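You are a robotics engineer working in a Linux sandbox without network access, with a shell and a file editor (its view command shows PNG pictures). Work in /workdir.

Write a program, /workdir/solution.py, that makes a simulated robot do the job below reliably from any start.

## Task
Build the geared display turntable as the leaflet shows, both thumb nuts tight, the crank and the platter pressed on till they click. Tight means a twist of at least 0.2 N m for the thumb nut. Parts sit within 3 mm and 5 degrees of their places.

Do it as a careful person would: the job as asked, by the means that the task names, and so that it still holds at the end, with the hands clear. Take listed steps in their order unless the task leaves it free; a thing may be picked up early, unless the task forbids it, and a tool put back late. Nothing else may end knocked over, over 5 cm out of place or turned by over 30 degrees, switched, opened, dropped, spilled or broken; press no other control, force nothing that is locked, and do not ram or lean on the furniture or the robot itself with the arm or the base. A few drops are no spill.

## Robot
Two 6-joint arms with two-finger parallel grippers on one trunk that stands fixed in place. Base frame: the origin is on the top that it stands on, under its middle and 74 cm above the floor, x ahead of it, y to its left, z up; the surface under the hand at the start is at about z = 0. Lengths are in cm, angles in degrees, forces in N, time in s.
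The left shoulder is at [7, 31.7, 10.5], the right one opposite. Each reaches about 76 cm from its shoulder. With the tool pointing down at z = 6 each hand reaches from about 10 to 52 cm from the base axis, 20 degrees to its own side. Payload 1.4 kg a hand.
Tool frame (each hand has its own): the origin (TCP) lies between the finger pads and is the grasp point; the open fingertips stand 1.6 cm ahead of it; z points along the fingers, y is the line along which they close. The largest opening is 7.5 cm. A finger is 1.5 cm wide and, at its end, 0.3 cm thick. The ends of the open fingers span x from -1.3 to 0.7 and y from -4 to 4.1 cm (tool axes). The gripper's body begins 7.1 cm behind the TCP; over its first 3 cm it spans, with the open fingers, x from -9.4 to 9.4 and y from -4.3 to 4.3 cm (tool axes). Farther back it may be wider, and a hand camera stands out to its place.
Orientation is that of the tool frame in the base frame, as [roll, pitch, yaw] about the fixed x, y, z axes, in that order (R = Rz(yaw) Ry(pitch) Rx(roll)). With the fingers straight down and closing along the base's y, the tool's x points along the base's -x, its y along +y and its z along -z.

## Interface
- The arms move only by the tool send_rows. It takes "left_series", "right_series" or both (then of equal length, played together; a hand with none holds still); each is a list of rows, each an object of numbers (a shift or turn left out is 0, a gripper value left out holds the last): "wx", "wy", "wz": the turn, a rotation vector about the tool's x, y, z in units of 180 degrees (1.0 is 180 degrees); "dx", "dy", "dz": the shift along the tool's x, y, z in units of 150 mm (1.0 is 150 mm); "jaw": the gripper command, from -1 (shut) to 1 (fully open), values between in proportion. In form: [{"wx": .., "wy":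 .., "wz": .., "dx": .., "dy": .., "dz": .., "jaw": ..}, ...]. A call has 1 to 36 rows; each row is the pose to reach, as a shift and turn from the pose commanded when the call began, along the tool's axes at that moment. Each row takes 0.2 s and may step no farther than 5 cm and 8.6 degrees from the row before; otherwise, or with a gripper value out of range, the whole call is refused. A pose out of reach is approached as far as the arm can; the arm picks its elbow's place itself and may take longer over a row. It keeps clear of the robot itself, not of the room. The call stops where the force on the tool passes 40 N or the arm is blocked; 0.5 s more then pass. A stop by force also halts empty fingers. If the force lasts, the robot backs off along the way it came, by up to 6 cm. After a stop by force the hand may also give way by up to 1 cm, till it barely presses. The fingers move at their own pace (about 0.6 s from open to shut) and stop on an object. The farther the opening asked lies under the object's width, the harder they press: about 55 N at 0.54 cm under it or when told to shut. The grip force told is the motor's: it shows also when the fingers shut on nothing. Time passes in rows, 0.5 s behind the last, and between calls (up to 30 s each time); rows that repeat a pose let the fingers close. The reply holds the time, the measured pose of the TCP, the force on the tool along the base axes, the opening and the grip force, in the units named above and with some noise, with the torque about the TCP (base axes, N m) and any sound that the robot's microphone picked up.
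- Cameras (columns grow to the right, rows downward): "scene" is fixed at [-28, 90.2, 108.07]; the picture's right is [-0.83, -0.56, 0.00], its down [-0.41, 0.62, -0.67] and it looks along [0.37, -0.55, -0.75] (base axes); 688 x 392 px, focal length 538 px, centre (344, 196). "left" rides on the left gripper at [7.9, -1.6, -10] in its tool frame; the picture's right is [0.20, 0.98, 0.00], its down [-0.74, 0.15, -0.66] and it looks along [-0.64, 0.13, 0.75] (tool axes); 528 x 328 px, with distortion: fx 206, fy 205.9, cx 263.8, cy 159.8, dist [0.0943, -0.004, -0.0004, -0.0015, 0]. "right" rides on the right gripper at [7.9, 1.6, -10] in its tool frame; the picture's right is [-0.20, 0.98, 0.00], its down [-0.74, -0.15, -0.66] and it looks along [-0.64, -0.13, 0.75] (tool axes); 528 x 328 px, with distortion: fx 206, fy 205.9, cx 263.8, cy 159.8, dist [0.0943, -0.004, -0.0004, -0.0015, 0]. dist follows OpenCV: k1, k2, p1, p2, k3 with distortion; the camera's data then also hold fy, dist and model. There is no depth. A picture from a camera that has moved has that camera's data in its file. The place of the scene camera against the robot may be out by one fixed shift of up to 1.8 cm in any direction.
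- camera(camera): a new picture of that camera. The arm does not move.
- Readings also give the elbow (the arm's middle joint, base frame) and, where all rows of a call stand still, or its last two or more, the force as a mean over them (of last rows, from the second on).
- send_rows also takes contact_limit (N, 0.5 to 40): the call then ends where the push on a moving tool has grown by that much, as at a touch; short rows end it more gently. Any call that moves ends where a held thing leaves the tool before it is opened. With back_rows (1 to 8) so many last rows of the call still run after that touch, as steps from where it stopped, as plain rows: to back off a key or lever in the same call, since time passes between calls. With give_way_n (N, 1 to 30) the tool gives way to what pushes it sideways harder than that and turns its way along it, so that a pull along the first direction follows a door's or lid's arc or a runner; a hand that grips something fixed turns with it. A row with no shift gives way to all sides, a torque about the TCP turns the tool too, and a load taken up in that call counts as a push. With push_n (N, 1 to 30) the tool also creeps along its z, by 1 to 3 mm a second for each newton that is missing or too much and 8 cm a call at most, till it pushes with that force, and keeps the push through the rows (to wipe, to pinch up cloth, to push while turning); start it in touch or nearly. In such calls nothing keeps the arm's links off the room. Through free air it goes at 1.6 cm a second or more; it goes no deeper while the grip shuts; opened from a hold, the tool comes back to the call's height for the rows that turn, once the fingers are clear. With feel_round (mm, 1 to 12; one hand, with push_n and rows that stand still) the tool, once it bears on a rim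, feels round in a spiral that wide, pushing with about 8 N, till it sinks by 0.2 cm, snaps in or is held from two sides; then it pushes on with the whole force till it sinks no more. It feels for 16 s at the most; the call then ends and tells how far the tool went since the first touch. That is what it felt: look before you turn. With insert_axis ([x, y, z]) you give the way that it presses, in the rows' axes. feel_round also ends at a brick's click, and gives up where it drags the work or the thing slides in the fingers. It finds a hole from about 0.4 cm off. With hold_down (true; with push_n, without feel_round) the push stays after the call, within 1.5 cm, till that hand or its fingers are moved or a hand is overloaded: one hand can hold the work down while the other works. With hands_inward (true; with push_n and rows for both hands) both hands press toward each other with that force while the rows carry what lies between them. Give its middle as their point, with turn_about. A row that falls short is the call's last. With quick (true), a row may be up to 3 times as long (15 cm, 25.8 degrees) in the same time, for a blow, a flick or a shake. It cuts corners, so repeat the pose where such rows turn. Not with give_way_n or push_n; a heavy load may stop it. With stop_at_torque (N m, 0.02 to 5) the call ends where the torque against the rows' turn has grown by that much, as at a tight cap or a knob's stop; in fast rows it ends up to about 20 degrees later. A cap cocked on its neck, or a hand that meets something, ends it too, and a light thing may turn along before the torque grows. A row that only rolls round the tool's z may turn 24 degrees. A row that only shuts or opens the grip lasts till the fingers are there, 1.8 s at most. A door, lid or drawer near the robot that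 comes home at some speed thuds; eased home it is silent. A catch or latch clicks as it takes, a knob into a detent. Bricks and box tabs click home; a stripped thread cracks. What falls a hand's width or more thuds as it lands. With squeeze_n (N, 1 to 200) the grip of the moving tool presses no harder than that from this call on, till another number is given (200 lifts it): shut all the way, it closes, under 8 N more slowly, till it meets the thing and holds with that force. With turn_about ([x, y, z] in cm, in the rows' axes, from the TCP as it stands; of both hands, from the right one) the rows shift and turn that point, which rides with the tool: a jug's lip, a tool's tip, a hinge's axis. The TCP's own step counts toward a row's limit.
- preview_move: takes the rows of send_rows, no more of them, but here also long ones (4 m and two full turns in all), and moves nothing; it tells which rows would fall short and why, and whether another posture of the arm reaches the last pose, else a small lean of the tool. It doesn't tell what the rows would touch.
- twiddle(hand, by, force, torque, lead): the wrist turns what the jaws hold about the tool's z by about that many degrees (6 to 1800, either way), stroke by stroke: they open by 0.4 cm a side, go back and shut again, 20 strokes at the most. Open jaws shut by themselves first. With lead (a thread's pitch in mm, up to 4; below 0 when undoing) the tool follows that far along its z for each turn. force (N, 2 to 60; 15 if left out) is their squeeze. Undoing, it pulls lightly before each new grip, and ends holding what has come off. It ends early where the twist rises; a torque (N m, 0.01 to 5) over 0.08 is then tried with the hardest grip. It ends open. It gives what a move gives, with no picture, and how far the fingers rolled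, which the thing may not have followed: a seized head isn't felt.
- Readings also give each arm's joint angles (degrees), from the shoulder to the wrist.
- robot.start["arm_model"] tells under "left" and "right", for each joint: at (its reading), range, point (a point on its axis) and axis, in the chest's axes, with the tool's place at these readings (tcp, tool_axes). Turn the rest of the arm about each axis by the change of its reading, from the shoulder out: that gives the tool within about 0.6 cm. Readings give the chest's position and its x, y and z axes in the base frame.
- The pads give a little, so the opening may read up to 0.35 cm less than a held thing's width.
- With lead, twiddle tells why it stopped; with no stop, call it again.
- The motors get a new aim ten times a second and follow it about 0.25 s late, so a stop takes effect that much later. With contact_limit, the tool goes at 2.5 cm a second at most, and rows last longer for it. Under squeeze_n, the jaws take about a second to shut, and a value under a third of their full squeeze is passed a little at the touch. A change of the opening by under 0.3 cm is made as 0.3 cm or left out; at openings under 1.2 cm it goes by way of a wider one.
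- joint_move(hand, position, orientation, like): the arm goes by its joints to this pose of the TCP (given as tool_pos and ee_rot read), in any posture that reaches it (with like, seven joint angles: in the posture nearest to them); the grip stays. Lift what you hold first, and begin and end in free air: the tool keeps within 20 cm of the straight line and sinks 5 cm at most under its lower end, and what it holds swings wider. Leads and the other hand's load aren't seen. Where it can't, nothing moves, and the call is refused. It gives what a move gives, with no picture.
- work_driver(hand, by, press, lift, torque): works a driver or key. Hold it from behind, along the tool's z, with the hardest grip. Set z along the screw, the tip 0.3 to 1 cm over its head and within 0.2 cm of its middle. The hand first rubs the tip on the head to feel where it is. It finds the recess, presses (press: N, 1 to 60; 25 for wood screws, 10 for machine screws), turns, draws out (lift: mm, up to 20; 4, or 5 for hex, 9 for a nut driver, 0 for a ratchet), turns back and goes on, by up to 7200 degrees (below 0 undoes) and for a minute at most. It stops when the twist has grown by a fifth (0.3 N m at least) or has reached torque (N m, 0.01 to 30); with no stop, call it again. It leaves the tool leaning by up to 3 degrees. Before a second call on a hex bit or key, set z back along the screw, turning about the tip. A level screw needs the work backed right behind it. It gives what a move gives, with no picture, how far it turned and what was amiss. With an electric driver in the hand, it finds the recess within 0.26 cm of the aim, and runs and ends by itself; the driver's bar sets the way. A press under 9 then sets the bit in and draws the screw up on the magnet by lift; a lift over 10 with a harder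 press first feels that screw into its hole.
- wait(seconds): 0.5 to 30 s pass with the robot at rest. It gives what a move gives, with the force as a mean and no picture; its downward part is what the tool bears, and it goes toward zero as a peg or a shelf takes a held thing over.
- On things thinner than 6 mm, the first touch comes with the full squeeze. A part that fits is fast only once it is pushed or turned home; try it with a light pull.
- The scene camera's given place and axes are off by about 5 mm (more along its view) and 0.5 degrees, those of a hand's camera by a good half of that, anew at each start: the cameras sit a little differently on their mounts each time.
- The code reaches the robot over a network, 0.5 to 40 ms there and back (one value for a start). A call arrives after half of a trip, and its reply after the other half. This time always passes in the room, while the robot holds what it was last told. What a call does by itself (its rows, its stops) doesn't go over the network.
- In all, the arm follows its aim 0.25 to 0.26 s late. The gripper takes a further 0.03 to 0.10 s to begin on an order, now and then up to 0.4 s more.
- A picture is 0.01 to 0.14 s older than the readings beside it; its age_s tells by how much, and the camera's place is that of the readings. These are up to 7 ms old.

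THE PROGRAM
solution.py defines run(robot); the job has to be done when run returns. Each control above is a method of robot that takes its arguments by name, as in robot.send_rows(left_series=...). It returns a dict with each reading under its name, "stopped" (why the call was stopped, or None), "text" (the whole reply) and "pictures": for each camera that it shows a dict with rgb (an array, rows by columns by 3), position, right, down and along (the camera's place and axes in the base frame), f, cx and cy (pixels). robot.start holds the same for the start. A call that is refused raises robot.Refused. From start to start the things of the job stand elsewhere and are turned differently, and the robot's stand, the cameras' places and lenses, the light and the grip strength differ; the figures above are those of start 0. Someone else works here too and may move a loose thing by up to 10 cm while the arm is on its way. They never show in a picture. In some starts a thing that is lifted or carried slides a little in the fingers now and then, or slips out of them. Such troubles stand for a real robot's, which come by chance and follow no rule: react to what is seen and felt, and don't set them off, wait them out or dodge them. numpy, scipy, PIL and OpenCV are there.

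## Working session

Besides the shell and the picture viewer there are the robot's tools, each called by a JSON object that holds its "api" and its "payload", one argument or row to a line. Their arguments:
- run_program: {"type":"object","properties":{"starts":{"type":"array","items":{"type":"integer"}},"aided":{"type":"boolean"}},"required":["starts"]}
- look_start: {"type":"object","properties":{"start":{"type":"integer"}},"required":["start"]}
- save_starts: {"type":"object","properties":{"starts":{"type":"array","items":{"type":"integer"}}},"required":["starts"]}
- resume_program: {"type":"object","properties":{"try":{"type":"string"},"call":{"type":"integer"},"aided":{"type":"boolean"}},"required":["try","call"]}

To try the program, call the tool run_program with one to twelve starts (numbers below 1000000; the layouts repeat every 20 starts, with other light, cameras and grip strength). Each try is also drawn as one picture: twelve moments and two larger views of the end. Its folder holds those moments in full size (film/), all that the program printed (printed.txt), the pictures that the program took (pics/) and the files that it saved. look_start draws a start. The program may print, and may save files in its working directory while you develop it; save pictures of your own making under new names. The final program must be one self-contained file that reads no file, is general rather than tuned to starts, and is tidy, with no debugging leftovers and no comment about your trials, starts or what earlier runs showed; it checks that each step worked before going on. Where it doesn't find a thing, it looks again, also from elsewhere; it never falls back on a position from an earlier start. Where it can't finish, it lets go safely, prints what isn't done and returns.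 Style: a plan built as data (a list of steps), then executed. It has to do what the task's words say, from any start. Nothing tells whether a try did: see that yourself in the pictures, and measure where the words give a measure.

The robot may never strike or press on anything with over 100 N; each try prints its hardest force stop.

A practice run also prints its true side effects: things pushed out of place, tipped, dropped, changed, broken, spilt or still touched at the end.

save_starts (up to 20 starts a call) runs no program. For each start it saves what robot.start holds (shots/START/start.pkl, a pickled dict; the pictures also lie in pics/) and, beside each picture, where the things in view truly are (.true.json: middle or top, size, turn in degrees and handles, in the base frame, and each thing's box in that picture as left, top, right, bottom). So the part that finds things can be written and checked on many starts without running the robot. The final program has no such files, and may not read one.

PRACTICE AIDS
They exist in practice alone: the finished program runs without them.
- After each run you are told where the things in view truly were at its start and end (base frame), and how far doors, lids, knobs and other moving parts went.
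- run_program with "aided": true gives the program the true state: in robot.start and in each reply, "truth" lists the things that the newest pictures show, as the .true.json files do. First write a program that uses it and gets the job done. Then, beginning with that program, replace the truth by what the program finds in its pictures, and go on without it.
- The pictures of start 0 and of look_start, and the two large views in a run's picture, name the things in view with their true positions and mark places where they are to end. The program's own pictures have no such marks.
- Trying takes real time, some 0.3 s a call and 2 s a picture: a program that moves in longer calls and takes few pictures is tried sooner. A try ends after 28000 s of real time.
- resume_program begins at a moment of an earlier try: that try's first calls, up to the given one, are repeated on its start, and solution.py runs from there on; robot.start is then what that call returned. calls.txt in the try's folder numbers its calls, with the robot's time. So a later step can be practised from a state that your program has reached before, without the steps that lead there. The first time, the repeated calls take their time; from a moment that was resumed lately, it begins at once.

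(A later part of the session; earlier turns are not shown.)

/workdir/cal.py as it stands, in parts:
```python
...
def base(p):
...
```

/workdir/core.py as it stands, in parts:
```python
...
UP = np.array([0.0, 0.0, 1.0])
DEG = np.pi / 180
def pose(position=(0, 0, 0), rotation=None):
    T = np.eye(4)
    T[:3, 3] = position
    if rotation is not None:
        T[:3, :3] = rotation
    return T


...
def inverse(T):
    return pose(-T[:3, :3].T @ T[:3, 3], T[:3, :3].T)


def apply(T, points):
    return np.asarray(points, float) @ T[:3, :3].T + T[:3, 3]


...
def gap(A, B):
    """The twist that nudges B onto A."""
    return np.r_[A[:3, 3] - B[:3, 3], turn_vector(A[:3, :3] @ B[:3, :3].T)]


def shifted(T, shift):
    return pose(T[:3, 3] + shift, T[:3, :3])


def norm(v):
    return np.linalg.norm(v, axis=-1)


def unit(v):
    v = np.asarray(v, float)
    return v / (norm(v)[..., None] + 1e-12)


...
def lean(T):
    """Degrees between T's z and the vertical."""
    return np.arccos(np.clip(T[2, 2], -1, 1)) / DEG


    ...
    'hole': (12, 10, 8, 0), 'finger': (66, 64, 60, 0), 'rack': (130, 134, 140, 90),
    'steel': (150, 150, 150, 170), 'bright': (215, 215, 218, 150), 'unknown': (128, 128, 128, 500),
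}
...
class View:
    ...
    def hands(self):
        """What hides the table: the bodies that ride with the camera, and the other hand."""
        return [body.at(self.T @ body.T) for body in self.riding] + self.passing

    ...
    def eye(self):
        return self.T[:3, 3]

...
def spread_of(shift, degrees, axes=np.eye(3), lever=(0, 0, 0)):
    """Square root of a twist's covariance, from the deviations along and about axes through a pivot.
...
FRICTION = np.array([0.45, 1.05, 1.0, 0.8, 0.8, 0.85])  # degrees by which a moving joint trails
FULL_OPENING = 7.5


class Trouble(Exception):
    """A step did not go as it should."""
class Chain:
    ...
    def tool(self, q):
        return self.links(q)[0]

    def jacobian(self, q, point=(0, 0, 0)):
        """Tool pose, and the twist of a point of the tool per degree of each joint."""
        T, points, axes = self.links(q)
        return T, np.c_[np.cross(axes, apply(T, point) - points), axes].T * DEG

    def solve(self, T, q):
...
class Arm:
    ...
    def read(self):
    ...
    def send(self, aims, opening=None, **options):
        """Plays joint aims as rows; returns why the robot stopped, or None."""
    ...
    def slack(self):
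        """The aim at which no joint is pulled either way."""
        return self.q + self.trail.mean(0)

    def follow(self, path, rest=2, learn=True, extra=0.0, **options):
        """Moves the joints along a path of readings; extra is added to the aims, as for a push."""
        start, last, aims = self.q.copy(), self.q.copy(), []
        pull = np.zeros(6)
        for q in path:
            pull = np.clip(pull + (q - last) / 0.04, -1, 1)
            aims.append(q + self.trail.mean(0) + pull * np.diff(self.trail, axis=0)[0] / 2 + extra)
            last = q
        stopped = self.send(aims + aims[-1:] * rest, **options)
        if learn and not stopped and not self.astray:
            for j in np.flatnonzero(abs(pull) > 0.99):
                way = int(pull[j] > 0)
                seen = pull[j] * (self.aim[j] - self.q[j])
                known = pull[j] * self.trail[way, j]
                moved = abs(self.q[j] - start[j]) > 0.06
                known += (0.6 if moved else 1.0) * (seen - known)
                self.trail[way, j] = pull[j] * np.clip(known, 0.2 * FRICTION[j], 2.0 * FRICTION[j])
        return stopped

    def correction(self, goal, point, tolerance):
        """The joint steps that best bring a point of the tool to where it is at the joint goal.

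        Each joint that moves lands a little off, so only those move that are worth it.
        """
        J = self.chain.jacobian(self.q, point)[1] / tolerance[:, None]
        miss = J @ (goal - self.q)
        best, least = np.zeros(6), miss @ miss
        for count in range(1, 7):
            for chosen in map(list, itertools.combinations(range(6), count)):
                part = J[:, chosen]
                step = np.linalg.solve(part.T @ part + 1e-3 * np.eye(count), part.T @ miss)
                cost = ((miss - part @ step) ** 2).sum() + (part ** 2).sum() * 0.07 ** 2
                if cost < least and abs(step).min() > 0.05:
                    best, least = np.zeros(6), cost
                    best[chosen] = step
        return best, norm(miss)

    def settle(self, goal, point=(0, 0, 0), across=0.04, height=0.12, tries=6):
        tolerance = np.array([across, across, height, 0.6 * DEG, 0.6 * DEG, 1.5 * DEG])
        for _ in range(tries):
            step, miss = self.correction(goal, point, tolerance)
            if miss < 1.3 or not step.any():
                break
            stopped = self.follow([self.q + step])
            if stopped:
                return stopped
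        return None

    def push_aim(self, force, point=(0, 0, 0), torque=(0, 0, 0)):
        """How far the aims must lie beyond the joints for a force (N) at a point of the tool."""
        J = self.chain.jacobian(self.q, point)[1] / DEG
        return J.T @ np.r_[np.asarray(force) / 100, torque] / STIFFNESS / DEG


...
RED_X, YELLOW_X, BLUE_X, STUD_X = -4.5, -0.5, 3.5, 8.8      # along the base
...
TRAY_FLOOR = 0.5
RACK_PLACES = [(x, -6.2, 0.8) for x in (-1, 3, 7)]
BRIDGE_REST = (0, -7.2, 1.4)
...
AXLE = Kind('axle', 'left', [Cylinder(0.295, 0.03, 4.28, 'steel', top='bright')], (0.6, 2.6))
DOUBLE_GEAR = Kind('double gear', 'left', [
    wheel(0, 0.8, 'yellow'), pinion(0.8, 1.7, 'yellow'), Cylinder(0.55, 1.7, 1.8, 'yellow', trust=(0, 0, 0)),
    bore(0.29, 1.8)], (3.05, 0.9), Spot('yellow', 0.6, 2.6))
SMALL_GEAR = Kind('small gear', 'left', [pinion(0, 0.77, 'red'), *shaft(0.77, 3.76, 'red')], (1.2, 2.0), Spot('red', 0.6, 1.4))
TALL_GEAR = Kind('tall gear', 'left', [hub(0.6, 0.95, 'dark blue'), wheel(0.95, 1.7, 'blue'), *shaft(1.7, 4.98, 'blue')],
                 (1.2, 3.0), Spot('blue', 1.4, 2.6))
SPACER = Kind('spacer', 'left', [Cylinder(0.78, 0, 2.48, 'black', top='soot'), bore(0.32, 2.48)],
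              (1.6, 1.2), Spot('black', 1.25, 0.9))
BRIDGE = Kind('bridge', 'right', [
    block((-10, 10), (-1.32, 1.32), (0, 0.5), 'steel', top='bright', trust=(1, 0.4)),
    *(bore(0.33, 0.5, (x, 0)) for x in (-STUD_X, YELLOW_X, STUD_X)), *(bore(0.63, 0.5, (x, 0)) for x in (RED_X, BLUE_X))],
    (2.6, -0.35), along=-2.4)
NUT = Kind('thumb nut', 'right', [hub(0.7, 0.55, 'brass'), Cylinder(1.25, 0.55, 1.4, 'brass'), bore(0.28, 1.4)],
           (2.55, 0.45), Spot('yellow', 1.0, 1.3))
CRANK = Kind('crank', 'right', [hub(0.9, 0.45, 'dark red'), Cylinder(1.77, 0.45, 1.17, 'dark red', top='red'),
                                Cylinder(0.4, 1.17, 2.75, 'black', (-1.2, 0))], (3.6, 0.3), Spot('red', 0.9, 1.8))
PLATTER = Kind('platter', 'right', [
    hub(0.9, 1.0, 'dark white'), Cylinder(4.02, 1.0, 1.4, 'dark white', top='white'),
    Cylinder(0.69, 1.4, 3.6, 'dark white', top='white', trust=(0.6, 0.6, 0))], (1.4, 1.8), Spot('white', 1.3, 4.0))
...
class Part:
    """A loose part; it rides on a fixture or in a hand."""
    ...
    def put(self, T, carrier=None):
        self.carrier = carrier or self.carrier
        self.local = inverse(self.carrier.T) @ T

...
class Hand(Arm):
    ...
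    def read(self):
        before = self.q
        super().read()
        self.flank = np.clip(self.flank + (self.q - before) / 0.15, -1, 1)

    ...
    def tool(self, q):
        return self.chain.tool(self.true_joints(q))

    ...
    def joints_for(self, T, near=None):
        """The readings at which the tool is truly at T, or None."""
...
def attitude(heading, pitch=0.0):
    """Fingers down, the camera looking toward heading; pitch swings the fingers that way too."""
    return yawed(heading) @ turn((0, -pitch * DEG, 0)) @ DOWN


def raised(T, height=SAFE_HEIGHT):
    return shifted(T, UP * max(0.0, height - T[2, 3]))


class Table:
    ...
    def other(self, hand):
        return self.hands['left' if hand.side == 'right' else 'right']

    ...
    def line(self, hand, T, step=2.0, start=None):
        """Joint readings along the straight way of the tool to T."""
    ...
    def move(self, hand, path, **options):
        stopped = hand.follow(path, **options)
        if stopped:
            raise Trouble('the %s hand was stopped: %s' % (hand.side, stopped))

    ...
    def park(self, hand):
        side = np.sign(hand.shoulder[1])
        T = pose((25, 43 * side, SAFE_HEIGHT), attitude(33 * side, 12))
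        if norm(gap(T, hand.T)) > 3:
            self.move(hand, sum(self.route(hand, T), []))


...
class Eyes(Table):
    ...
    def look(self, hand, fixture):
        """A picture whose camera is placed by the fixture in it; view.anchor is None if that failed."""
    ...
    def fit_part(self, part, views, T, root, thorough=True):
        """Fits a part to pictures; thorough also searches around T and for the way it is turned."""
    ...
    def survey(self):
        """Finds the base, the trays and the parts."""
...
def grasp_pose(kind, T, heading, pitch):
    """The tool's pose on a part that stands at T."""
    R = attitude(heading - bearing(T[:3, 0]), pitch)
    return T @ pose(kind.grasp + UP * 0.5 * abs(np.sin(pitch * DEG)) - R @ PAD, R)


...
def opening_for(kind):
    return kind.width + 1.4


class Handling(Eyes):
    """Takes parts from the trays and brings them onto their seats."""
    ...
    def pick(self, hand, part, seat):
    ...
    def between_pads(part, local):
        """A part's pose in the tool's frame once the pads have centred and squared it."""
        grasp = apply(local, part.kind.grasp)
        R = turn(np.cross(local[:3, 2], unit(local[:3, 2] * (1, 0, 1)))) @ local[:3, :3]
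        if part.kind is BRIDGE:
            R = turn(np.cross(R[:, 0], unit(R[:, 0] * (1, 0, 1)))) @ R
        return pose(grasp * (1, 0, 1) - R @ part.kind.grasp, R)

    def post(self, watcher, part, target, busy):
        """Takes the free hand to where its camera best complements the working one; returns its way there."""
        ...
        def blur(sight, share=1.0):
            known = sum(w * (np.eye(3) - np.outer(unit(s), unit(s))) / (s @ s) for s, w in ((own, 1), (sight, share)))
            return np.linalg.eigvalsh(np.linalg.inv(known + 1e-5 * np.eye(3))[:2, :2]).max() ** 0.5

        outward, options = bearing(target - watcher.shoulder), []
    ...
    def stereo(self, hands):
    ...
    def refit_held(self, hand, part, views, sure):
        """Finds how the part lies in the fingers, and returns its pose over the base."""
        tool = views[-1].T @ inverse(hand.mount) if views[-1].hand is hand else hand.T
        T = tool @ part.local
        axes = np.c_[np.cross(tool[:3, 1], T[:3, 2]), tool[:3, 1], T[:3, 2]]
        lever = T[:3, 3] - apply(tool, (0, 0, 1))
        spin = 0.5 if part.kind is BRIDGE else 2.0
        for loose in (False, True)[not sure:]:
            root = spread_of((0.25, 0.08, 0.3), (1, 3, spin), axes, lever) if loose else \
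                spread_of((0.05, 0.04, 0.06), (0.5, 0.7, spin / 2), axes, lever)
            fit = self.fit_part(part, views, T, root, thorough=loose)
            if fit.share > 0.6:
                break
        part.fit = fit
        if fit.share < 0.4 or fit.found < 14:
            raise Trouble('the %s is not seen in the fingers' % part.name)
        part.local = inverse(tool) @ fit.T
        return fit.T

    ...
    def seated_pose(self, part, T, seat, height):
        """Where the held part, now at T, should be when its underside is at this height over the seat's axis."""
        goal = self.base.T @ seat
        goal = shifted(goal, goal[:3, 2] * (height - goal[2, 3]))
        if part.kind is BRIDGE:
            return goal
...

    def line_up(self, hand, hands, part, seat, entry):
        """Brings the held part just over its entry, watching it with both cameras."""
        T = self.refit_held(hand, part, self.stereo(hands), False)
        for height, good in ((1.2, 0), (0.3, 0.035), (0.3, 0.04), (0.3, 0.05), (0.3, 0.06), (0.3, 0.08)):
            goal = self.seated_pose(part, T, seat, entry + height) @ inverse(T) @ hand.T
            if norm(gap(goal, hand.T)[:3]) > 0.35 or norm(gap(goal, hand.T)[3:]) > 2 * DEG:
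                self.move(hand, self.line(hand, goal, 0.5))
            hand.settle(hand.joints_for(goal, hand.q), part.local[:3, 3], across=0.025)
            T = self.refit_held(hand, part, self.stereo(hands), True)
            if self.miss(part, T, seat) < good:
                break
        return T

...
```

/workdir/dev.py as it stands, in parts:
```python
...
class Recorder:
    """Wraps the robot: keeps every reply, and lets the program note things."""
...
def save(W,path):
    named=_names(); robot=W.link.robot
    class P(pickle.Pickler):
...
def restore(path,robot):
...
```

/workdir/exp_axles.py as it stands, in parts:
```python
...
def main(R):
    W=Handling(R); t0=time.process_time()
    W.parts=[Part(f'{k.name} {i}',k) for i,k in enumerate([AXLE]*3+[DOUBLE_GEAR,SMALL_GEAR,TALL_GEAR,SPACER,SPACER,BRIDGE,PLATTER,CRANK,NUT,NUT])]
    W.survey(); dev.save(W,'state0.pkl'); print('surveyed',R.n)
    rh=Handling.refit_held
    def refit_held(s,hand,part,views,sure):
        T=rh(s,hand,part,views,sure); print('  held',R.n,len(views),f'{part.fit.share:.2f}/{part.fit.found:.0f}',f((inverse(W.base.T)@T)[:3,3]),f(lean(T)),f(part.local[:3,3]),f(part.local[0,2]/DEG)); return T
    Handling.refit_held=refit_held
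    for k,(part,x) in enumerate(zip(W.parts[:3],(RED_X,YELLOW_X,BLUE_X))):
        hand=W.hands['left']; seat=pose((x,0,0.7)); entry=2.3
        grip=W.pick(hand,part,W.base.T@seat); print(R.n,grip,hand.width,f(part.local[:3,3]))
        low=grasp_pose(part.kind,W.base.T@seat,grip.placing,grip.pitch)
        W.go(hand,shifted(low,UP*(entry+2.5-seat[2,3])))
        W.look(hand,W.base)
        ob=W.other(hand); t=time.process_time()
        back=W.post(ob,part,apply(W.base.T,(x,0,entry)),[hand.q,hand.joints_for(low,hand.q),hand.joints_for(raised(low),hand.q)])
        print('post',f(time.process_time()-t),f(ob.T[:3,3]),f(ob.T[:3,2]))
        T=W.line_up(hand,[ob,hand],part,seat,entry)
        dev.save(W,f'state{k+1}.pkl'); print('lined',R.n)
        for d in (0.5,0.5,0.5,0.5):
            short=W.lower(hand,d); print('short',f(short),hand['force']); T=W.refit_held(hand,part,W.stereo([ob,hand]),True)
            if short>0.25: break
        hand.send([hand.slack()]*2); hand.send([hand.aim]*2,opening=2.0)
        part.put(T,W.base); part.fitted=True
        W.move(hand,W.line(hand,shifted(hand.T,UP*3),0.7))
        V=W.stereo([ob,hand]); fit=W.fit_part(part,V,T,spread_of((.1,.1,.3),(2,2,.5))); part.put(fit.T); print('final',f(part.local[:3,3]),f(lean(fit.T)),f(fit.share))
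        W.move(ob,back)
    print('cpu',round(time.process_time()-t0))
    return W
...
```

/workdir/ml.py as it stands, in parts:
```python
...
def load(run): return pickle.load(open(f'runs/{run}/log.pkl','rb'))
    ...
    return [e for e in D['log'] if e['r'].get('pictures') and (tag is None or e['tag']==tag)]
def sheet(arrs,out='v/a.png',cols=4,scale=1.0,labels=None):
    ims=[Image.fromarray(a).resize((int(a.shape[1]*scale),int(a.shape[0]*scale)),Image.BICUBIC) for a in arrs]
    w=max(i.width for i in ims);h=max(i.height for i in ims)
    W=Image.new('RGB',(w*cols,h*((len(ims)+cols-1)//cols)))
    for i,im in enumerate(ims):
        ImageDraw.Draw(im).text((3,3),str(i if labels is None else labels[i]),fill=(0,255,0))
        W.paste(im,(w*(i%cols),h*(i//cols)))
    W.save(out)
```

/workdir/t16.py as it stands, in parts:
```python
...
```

View /workdir/v/a.png

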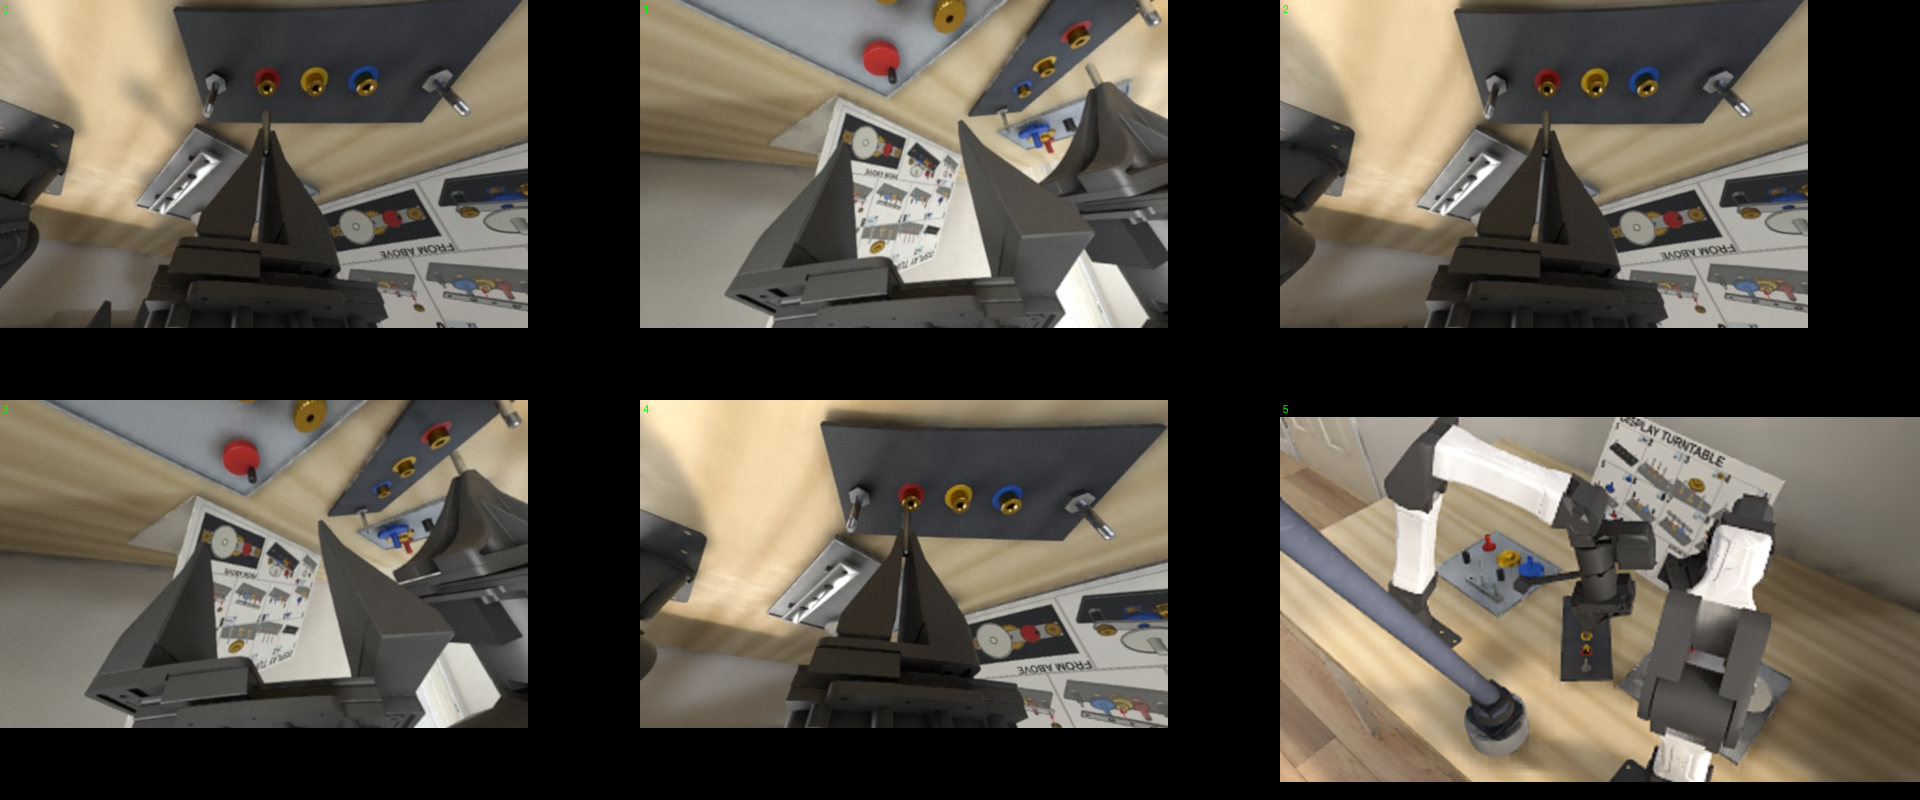

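```bash
cd /workdir; sed -i "s|out='v/a.png'|out='/workdir/v/a.png'|" ml.py; python t16.py 2>/dev/null
cat > solution.py <<'E'
import sys,time; sys.path.insert(0,'/workdir')
from core import *
import dev,pickle
def run(robot):
    W=Handling(robot); h=W.hands['left']; D=[]
    W.park(W.hands['right'])
    W.go(h,pose((24.6,1.3,12),attitude(-58,10)))
    a0=h.aim.copy(); sg=np.array([1,-1,-1,1,1,1])
    def go(x,tag,rows=1): 
        h.send([a0+sg*x]*rows); D.append((tag,h.aim.copy(),h.q.copy(),h.link.reading['clock']))
    for rep in range(2):
        for x in list(np.arange(0,4.01,.125))+list(np.arange(4,-.01,-.125)): go(x,'stair')
    for rep in range(6):
        go(0,'back',2)
        h.send([a0+sg*x for x in np.linspace(0,3.2,6)]+[a0+sg*3.2]*2); D.append(('run',h.aim.copy(),h.q.copy(),0))
    for rep in range(6):
        go(0,'back',2); e=3.2+0.1*rep
        h.send([a0+sg*x for x in np.linspace(0,e,12)]+[a0+sg*e]*2); D.append(('slow',h.aim.copy(),h.q.copy(),0))
    pickle.dump(D,open('D.pkl','wb'))
E
```

```text
(no output)
```

View /workdir/v/a.png

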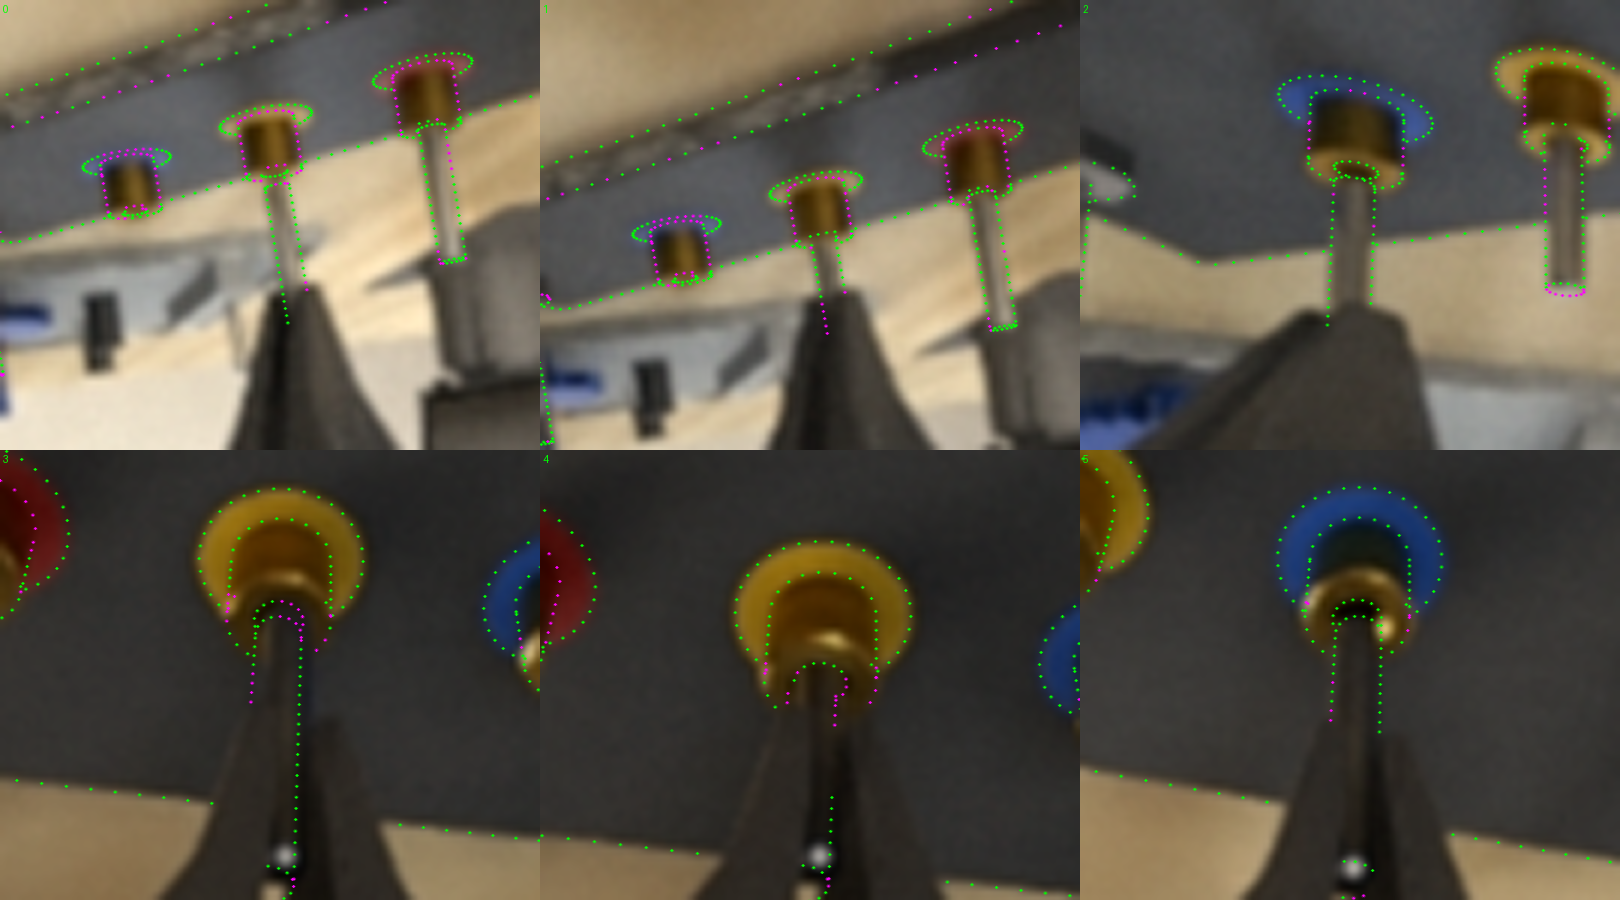

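{"api": "run_program", "payload": {
  "starts": [27],
  "aided": true
}}

```text
start 27: the program ran to its end; ended at 151 s after 158 calls; force stops 0; side effects: none; picture: runs/015_start27/film.png
truly, at the start (base frame, cm): turntable base middle [25.0, 1.6, 2.8], turned 40.0 degrees; axle middle [21.3, 30.8, 3.0], turned -92.0 degrees; axle middle [21.1, 26.8, 3.0], turned -92.0 degrees; axle middle [21.0, 22.8, 3.0], turned -92.0 degrees; small gear middle [31.6, 36.6, 2.4], turned -92.0 degrees; double gear middle [31.4, 29.9, 1.4], turned -92.0 degrees; tall gear middle [31.2, 22.4, 3.0], turned -92.0 degrees; spacer middle [25.2, 36.9, 1.8], turned -56.0 degrees; spacer middle [25.9, 26.6, 1.8], turned -92.0 degrees; bridge middle [22.3, -22.5, 1.7], turned -90.0 degrees; thumb nut middle [28.1, -14.0, 1.2], turned -90.0 degrees; thumb nut middle [29.5, -19.5, 1.2], turned 37.0 degrees; hand crank middle [35.0, -15.5, 1.9], turned -90.0 degrees; platter middle [31.7, -29.7, 2.3], turned -68.0 degrees; gear tray middle [27.4, 29.6, 1.0], turned -92.0 degrees; platter tray middle [29.5, -22.5, 0.7], turned -90.0 degrees
truly, at the end (base frame, cm): turntable base middle [25.0, 1.6, 2.8], turned 40.0 degrees; axle middle [21.3, 30.8, 3.0], turned -92.0 degrees; axle middle [21.1, 26.8, 3.0], turned -92.0 degrees; axle middle [21.0, 22.8, 3.0], turned -92.0 degrees; small gear middle [31.6, 36.6, 2.4], turned -92.0 degrees; double gear middle [31.4, 29.9, 1.4], turned -92.0 degrees; tall gear middle [31.2, 22.4, 3.0], turned -92.0 degrees; spacer middle [25.2, 36.9, 1.8], turned -56.0 degrees; spacer middle [25.9, 26.6, 1.8], turned -92.0 degrees; bridge middle [22.3, -22.5, 1.7], turned -90.0 degrees; platter middle [31.7, -29.7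, 2.3], turned -68.0 degrees; platter tray middle [29.5, -22.5, 0.7], turned -90.0 degrees; gear tray middle [27.4, 29.6, 1.0], turned -92.0 degrees; turntable leaflet middle [56.0, 3.8, 13.3], turned -98.0 degrees
```

```bash
cd /workdir; cat > t19.py <<'E'
from tl import *
D=pickle.load(open('runs/015_start27/D.pkl','rb'))
S=[d for d in D if d[0]=='stair']; A=np.array([d[1] for d in S]); Q=np.array([d[2] for d in S])
im=np.full((760,1500,3),255,np.uint8)
for j in range(6):
    ox,oy=(j%3)*500+20,(j//3)*380+190
    for y in(-1,0,1): cv2.line(im,(ox,oy-int(y*110)),(ox+460,oy-int(y*110)),(200,200,200))
    x=A[:,j]-A[:,j].min(); y=A[:,j]-Q[:,j]
    for k in range(len(x)-1):
        c=(255,0,0) if k<66 else (0,0,255)
        cv2.line(im,(ox+int(x[k]*110),oy-int(y[k]*110)),(ox+int(x[k+1]*110),oy-int(y[k+1]*110)),c,1,cv2.LINE_AA)
sheet([im],cols=1)
for d in D:
    if d[0] in('run','slow'): print(d[0],d[1]-d[2])
E
python t19.py
```

```text
run [ 0.27 -1.51 -0.73  0.75  0.8   0.77]
run [ 0.48 -1.   -1.39  1.09  0.73  0.68]
run [ 0.29 -0.8  -1.57  1.18  0.63  0.49]
run [ 0.33 -1.33 -0.7   0.65  0.82  0.46]
run [ 0.47 -1.52 -0.5   0.4   0.91  0.82]
run [ 0.41 -1.65 -0.62  0.57  0.74  0.54]
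slow [ 0.48 -1.6  -0.61  0.48  0.8   0.73]
slow [ 0.35 -0.91 -1.43  0.94  0.72  0.56]
slow [ 0.45 -1.38 -1.06  0.76  0.9   0.86]
slow [ 0.43 -1.3  -0.52  0.43  0.72  0.76]
slow [ 0.41 -1.   -1.16  1.02  0.76  0.75]
slow [ 0.57 -1.22 -0.81  0.65  0.81  0.93]
```

View /workdir/v/a.png

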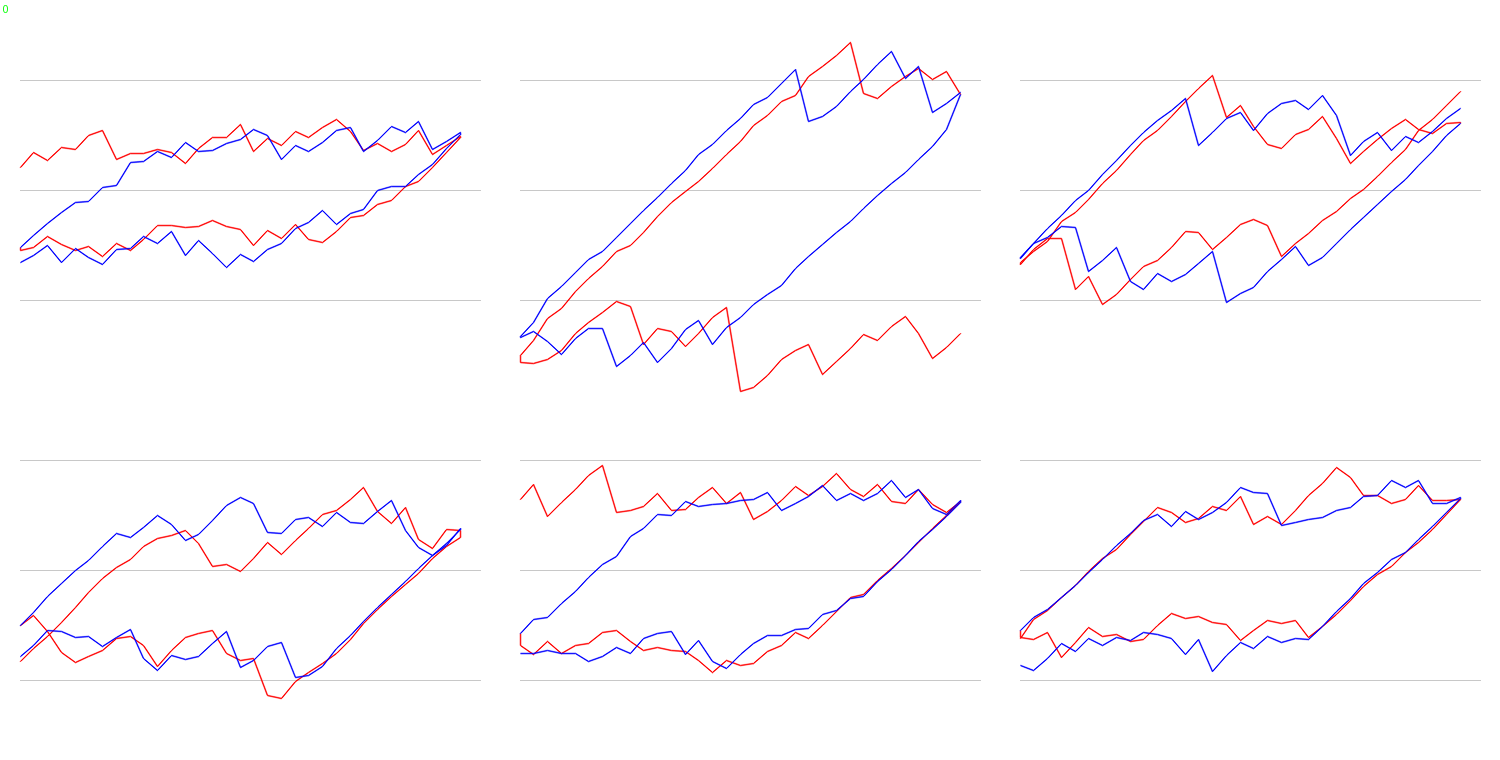

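```bash
cd /workdir; python - <<'E'
p='src/d_arm.py'; s=open(p).read()
s=s.replace("FULL_OPENING = 7.5\n","SCATTER = np.array([0.07, 0.18, 0.2, 0.12, 0.07, 0.12])  # degrees by which a joint's landing varies\nSHOULDER = 1\nFULL_OPENING = 7.5\n")
a=s.index("        if learn and not stopped"); b=s.index("    def push_aim(")
s=s[:a]+'''        if learn and not stopped and not self.astray:
            for j in np.flatnonzero((abs(pull) > 0.99) & (abs(self.q - start) > 0.5)):
                way = int(pull[j] > 0)
                known = pull[j] * (0.65 * self.trail[way, j] + 0.35 * (self.aim[j] - self.q[j]))
                self.trail[way, j] = pull[j] * np.clip(known, 0.2 * FRICTION[j], 2.0 * FRICTION[j])
        return stopped

    def correction(self, goal, point, tolerance):
        """The joint steps that best bring a point of the tool to where it is at the joint goal, and the miss.

        What a swing of the shoulder would mend counts as height. Each joint that moves lands a little off,
        so only those move that are worth it.
        """
        J = self.chain.jacobian(self.q, point)[1]
        J[:2] -= np.outer(J[:2, SHOULDER] / J[2, SHOULDER], J[2])
        J /= tolerance[:, None]
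        miss = J @ (goal - self.q)
        best, least = np.zeros(6), np.inf
        for count in range(1, 7):
            for chosen in map(list, itertools.combinations(range(6), count)):
                part = J[:, chosen]
                step = np.linalg.solve(part.T @ part + 0.3 * np.eye(count), part.T @ miss)
                cost = ((miss - part @ step) ** 2).sum() + ((part * SCATTER[chosen]) ** 2).sum() + 0.3 * step @ step
                if cost < least and abs(step).min() > 0.04:
                    best, least = np.zeros(6), cost
                    best[chosen] = step
        return best, norm(miss)

    def settle(self, goal, point=(0, 0, 0), across=0.04, height=0.15, spin=3.0, tries=12):
        """Nudges the joints until a point of the tool is that near to its goal; a joint that sticks is led farther."""
        tolerance, boost = np.array([across, across, height, 1.0 * DEG, 1.0 * DEG, spin * DEG]), np.zeros(6)
        for attempt in range(tries):
            step, miss = self.correction(goal, point, tolerance)
            if miss < 1.1 + 0.7 * attempt / tries or not step.any():
                break
            before = self.q
            boost *= boost * step >= 0
            stopped = self.follow([self.q + step], rest=1, learn=False, extra=boost * (step != 0))
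            if stopped:
                raise Trouble('the %s hand was stopped: %s' % (self.side, stopped))
            gained = (self.q - before) * np.sign(step)
            boost = np.where(gained < 0.5 * abs(step), boost + 0.13 * np.sign(step), boost * (step == 0))

    def bear_down(self, point, depth, force):
        """Lowers a point of the tool by the shoulder alone, which keeps it on a known arc.

        Tells whether it sank by depth before the push reached force.
        """
        def height():
            return apply(self.chain.tool(self.q), point)[2]

        goal, rest, wanted = height() - depth, self.slack(), self.q[SHOULDER]
        per_newton = self.push_aim(-UP, point)
        lever = -self.chain.jacobian(self.q, point)[1][2, SHOULDER]
        while height() > goal:
            push = (wanted - self.q[SHOULDER]) / per_newton[SHOULDER]
            if push > force:
                return False
            wanted = max(wanted, self.q[SHOULDER]) + np.clip(height() - goal + 0.1, 0.2, 0.35) / lever
            aim = rest + per_newton * max(0.0, push - 1)
            aim[SHOULDER] = wanted + self.trail[1, SHOULDER]
            if self.send([(self.aim + aim) / 2, aim]):
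                return False
        return True

'''+s[b:]
open(p,'w').write(s)

p='src/b_solids.py'; s=open(p).read()
s=s.replace("'steel': (150, 150, 150, 170)","'steel': (125, 120, 112, 105), 'sheet': (150, 150, 150, 170)")
open(p,'w').write(s)
p='src/e_kit.py'; s=open(p).read()
s=s.replace("(0, 0.5), 'steel', top='bright'","(0, 0.5), 'sheet', top='bright'")
s=s.replace("RACK_PLACES = ","AXLE_TOP, BRIDGE_SEAT = 5.3, 4.2\nRACK_PLACES = ")
open(p,'w').write(s)

p='src/i_handling.py'; s=open(p).read()
s=s.replace("""            known = sum(w * (np.eye(3) - np.outer(unit(s), unit(s))) / (s @ s) for s, w in ((own, 1), (sight, share)))
            return np.linalg.eigvalsh(np.linalg.inv(known + 1e-5 * np.eye(3))[:2, :2]).max() ** 0.5
""","""            known = 1e-6 * np.eye(3)
            for way, weight in ((own, 2.0), (sight, share)):
                sideways = unit(np.cross(way, UP))
                upward = np.cross(sideways, unit(way))
                known = known + weight / (way @ way) * (np.outer(sideways, sideways) + 0.12 * np.outer(upward, upward))
            return (np.diag(np.linalg.inv(known)) @ (1, 1, 0.1)) ** 0.5
""")
s=s.replace("""        T = tool @ part.local
        axes""","""        T = tool @ self.between_pads(part, part.local)
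        axes""")
s=s.replace("""spread_of((0.25, 0.08, 0.3), (1, 3, spin), axes, lever) if loose else \\
                spread_of((0.05, 0.04, 0.06), (0.5, 0.7, spin / 2), axes, lever)""","""spread_of((0.2, 0.04, 0.3), (0.6, 3, spin), axes, lever) if loose else \\
                spread_of((0.05, 0.03, 0.06), (0.5, 0.7, spin / 2), axes, lever)""")
a=s.index("    def line_up(")
s=s[:a]+'''    def underside(self, hand, part):
        return part.T[2, 3]

    def hover(self, hand, part, T, seat, entry, height, across):
        """Brings the part, last seen at T, to that height on the arc that leads through its entry."""
        point = part.local[:3, 3]
        goal = hand.joints_for(self.seated_pose(part, T, seat, entry) @ inverse(T) @ hand.T, hand.q)
        if goal is None:
            raise Trouble('the %s cannot be brought to its place' % part.name)
        goal[SHOULDER] += height / hand.chain.jacobian(goal, point)[1][2, SHOULDER]
        way = gap(hand.tool(goal), hand.T)
        if norm(way[:3]) > 0.4 or norm(way[3:]) > 2 * DEG:
            self.move(hand, self.line(hand, hand.tool(goal), 0.5))
        spin = 0.15 if part.kind is BRIDGE else 0.8 if part.kind.wheels else 4.0
        before = hand.q
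        hand.settle(goal, point, across, spin=spin)
        return norm(way[:3]) < 0.4 and before is hand.q

    def line_up(self, hand, hands, part, seat, entry):
        """Brings the held part just over its entry, watching it with both cameras."""
        for across in (0.03, 0.04, 0.05, 0.07):
            T = self.refit_held(hand, part, self.stereo(hands), True)
            if self.hover(hand, part, T, seat, entry, 0.35, across):
                break

    def sink(self, hand, part, height, force):
        """Lowers the held part straight down to a height; tells whether it got there."""
        goal = shifted(hand.T, UP * (height - part.T[2, 3]))
        if part.T[2, 3] - height > 0.3:
            self.move(hand, self.line(hand, shifted(goal, UP * 0.15), 0.2), learn=False)
        return hand.bear_down(part.local[:3, 3], part.T[2, 3] - height, force)
'''
s=s.replace('''    def underside(self, hand, part):
        return part.T[2, 3]

''','')
open(p,'w').write(s)
E
python build.py
cat > solution.py <<'E'
import sys,time; sys.path.insert(0,'/workdir')
from core import *
import dev
def f(x): return np.round(x,2).tolist()
FROM=None
def main(R):
    t0=time.process_time()
    if FROM: W=dev.restore(f'/workdir/runs/{FROM[0]}/state{FROM[1]}.pkl',R)
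    else:
        W=Handling(R)
        W.parts=[Part(f'{k.name} {i}',k) for i,k in enumerate([AXLE]*3+[DOUBLE_GEAR,SMALL_GEAR,TALL_GEAR,SPACER,SPACER,BRIDGE,NUT,NUT,CRANK,PLATTER])]
        W.survey()
    rh=Handling.refit_held
    def refit_held(s,hand,part,views,sure):
        T=rh(s,hand,part,views,sure); print('  held',R.n,len(views),f'{part.fit.share:.2f}/{part.fit.found:.0f}',f((inverse(W.base.T)@T)[:3,3]),f(lean(T)),f(part.local[:3,3])); return T
    Handling.refit_held=refit_held
    places=[(RED_X,1,2.3),(YELLOW_X,1,2.3),(BLUE_X,1,2.3),(YELLOW_X,2.3,5.3),(RED_X,2.3,5.3),(BLUE_X,2.3,5.3),(-STUD_X,1.7,5.6),(STUD_X,1.7,5.6)]
    for k,(part,(x,z,entry)) in enumerate(zip(W.parts,places)):
        if part.fitted: continue
        dev.save(W,f'state{k}.pkl')
        hand=W.hands['left']; seat=pose((x,0,z)); n0=R.n
        grip=W.pick(hand,part,W.base.T@seat); print(part.name,n0,f(grip),hand.width,f(part.local[:3,3]))
        low=grasp_pose(part.kind,W.base.T@seat,grip.placing,grip.pitch)
        W.go(hand,shifted(low,UP*(entry+2-z)))
        W.look(hand,W.base)
        ob=W.other(hand); hands=[ob,hand]
        back=W.post(ob,part,apply(W.base.T,(x,0,entry)),[hand.q,hand.joints_for(low,hand.q),hand.joints_for(raised(low),hand.q)])
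        T=W.refit_held(hand,part,W.stereo(hands),False)
        W.hover(hand,part,T,seat,entry,0.9,0.08)
        for attempt in range(3):
            W.line_up(hand,hands,part,seat,entry)
            ok=hand.bear_down(part.local[:3,3],part.T[2,3]-entry+0.3,5); print('  in',ok,R.n)
            T=W.refit_held(hand,part,W.stereo(hands),True)
            if ok: break
            W.move(hand,W.line(hand,shifted(hand.T,UP*0.6),0.3),learn=False)
        else: return
        print('  sunk',W.sink(hand,part,z+0.05,5)); T=W.refit_held(hand,part,W.stereo(hands),True)
        hand.send([hand.slack()]*2); hand.send([hand.aim]*2,opening=opening_for(part.kind))
        part.put(T,W.base); part.fitted=True
        W.move(hand,W.line(hand,shifted(hand.T,UP*3),0.7))
        V=W.stereo(hands); fit=W.fit_part(part,V,T,spread_of((.1,.1,.3),(2,2,.5))); part.put(fit.T); print('  final',f(part.local[:3,3]),f(lean(fit.T)),f(fit.share))
        if back: W.move(ob,back)
    dev.save(W,f'state8.pkl'); print(R.n,'cpu',round(time.process_time()-t0))
    return W
def run(robot): main(dev.Recorder(robot))
E
```

```text
(no output)
```

{"api": "run_program", "payload": {
  "starts": [27],
  "aided": true
}}

```text
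start 27: the program ran to its end; ended at 788 s after 506 calls; force stops 0; side effects: none; picture: runs/016_start27/film.png
truly, at the start (base frame, cm): turntable base middle [25.0, 1.6, 2.8], turned 40.0 degrees; axle middle [21.3, 30.8, 3.0], turned -92.0 degrees; axle middle [21.1, 26.8, 3.0], turned -92.0 degrees; axle middle [21.0, 22.8, 3.0], turned -92.0 degrees; small gear middle [31.6, 36.6, 2.4], turned -92.0 degrees; double gear middle [31.4, 29.9, 1.4], turned -92.0 degrees; tall gear middle [31.2, 22.4, 3.0], turned -92.0 degrees; spacer middle [25.2, 36.9, 1.8], turned -56.0 degrees; spacer middle [25.9, 26.6, 1.8], turned -92.0 degrees; bridge middle [22.3, -22.5, 1.7], turned -90.0 degrees; thumb nut middle [28.1, -14.0, 1.2], turned -90.0 degrees; thumb nut middle [29.5, -19.5, 1.2], turned 37.0 degrees; hand crank middle [35.0, -15.5, 1.9], turned -90.0 degrees; platter middle [31.7, -29.7, 2.3], turned -68.0 degrees; gear tray middle [27.4, 29.6, 1.0], turned -92.0 degrees; platter tray middle [29.5, -22.5, 0.7], turned -90.0 degrees
truly, at the end (base frame, cm): turntable base middle [25.0, 1.6, 2.8], turned 40.0 degrees; axle middle [24.6, 1.3, 3.1], turned 175.0 degrees; small gear middle [21.5, -1.3, 4.1], turned -176.0 degrees; double gear middle [24.5, 1.3, 3.1], turned -146.0 degrees; tall gear middle [27.7, 3.9, 4.7], turned -126.0 degrees; spacer middle [31.7, 7.3, 2.9], turned -129.0 degrees; spacer middle [18.2, -4.0, 2.9], turned -151.0 degrees; bridge middle [22.3, -22.5, 1.7], turned -90.0 degrees; thumb nut middle [28.1, -14.0, 1.2], turned -90.0 degrees; thumb nut middle [29.5, -19.5, 1.2], turned 37.0 degrees; hand crank middle [35.0, -15.5, 1.9], turned -90.0 degrees; platter middle [31.7, -29.7, 2.3], turned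 -68.0 degrees; gear tray middle [27.4, 29.6, 1.0], turned -92.0 degrees; turntable leaflet middle [56.0, 3.8, 13.3], turned -98.0 degrees; platter tray middle [29.5, -22.5, 0.7], turned -90.0 degrees
173 [-0.65, -0.09, 6.03] 0.99 [0.19, 0.04, 2.76]
  held 264 2 0.70/171 [-0.55, -0.08, 5.76] 0.62 [0.19, 0.04, 2.76]
  held 269 2 0.68/165 [-0.55, -0.09, 5.76] 0.68 [0.19, 0.04, 2.75]
  held 272 2 0.68/166 [-0.54, -0.09, 5.77] 0.67 [0.19, 0.04, 2.75]
  in True 276
  held 278 2 0.71/173 [-0.51, 0.12, 4.77] 1.21 [0.2, 0.04, 2.73]
  sunk True
  held 282 2 0.80/171 [-0.54, 0.0, 2.32] 1.13 [0.2, 0.03, 2.72]
  final [-0.5, -0.0, 2.32] 0.38 0.71
small gear 4 288 [10.0, 13.6, -64.81] 1.01 [0.46, 0.0, 3.56]
  held 306 2 0.55/69 [-4.63, -0.07, 7.46] 0.73 [0.37, 0.02, 3.5]
  held 313 2 0.62/98 [-4.64, -0.19, 6.09] 1.24 [0.37, 0.0, 3.53]
  held 322 2 0.62/99 [-4.54, 0.02, 5.59] 0.9 [0.36, 0.0, 3.54]
  held 328 2 0.62/99 [-4.55, -0.06, 5.58] 1.26 [0.36, 0.0, 3.54]
  held 333 2 0.62/98 [-4.51, -0.06, 5.57] 1.46 [0.35, 0.01, 3.54]
  in True 336
  held 338 2 0.61/95 [-4.52, -0.04, 4.83] 2.61 [0.21, -0.01, 3.43]
  sunk False
  held 345 2 0.54/90 [-4.56, -0.14, 2.38] 0.69 [0.28, 0.01, 3.49]
  final [-4.54, -0.11, 2.35] 1.43 0.65
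tall gear 5 351 [10.0, -17.34, -51.62] 1.05 [0.71, 0.0, 4.64]
  held 366 2 0.66/168 [3.39, 0.09, 7.49] 0.36 [0.7, 0.05, 4.62]
  held 373 2 0.66/169 [3.39, -0.17, 6.25] 1.86 [0.7, 0.04, 4.63]
  held 387 2 0.64/161 [3.53, -0.09, 5.71] 0.96 [0.69, 0.05, 4.63]
  held 393 2 0.65/165 [3.53, -0.08, 5.7] 0.97 [0.69, 0.04, 4.63]
  in True 396
  held 398 2 0.65/160 [3.54, 0.07, 4.79] 0.64 [0.68, 0.05, 4.64]
  sunk True
  held 402 2 0.68/156 [3.54, 0.02, 2.34] 0.53 [0.66, 0.04, 4.65]
  final [3.57, -0.01, 2.32] 0.31 0.7
spacer 6 408 [10.0, -9.92, -71.53] 1.48 [0.35, 0.0, 2.83]
  held 423 2 0.70/74 [-8.79, 0.08, 8.03] 1.91 [0.34, 0.03, 2.82]
  held 432 2 0.65/68 [-8.88, -0.1, 6.65] 1.98 [0.34, 0.03, 2.8]
  held 441 2 0.68/70 [-8.9, -0.02, 6.0] 0.97 [0.33, 0.02, 2.8]
  held 445 2 0.67/70 [-8.86, -0.03, 6.0] 0.95 [0.33, 0.02, 2.81]
  in True 449
  held 451 2 0.69/69 [-8.82, 0.07, 5.16] 0.62 [0.33, 0.02, 2.8]
  sunk True
  held 457 2 0.53/44 [-8.86, -0.02, 1.75] 0.54 [0.29, 0.03, 2.85]
  final [-8.83, -0.01, 1.71] 0.66 0.69
spacer 7 463 [10.0, 19.36, -57.78] 1.44 [0.31, 0.0, 2.88]
  held 480 2 0.77/64 [8.93, 0.09, 8.49] 3.81 [0.35, 0.03, 2.78]
  held 484 2 0.73/61 [8.82, -0.18, 6.55] 1.92 [0.35, 0.02, 2.78]
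  held 490 2 0.70/58 [8.79, -0.05, 5.93] 0.77 [0.35, 0.0, 2.77]
  in True 493
  held 495 2 0.68/55 [8.77, 0.06, 5.13] 0.82 [0.34, 0.0, 2.78]
  sunk True
  held 500 2 0.55/34 [8.77, 0.01, 1.79] 0.64 [0.31, 0.0, 2.77]
  final [8.76, 0.0, 1.78] 1.1 0.6
506 cpu 163
```

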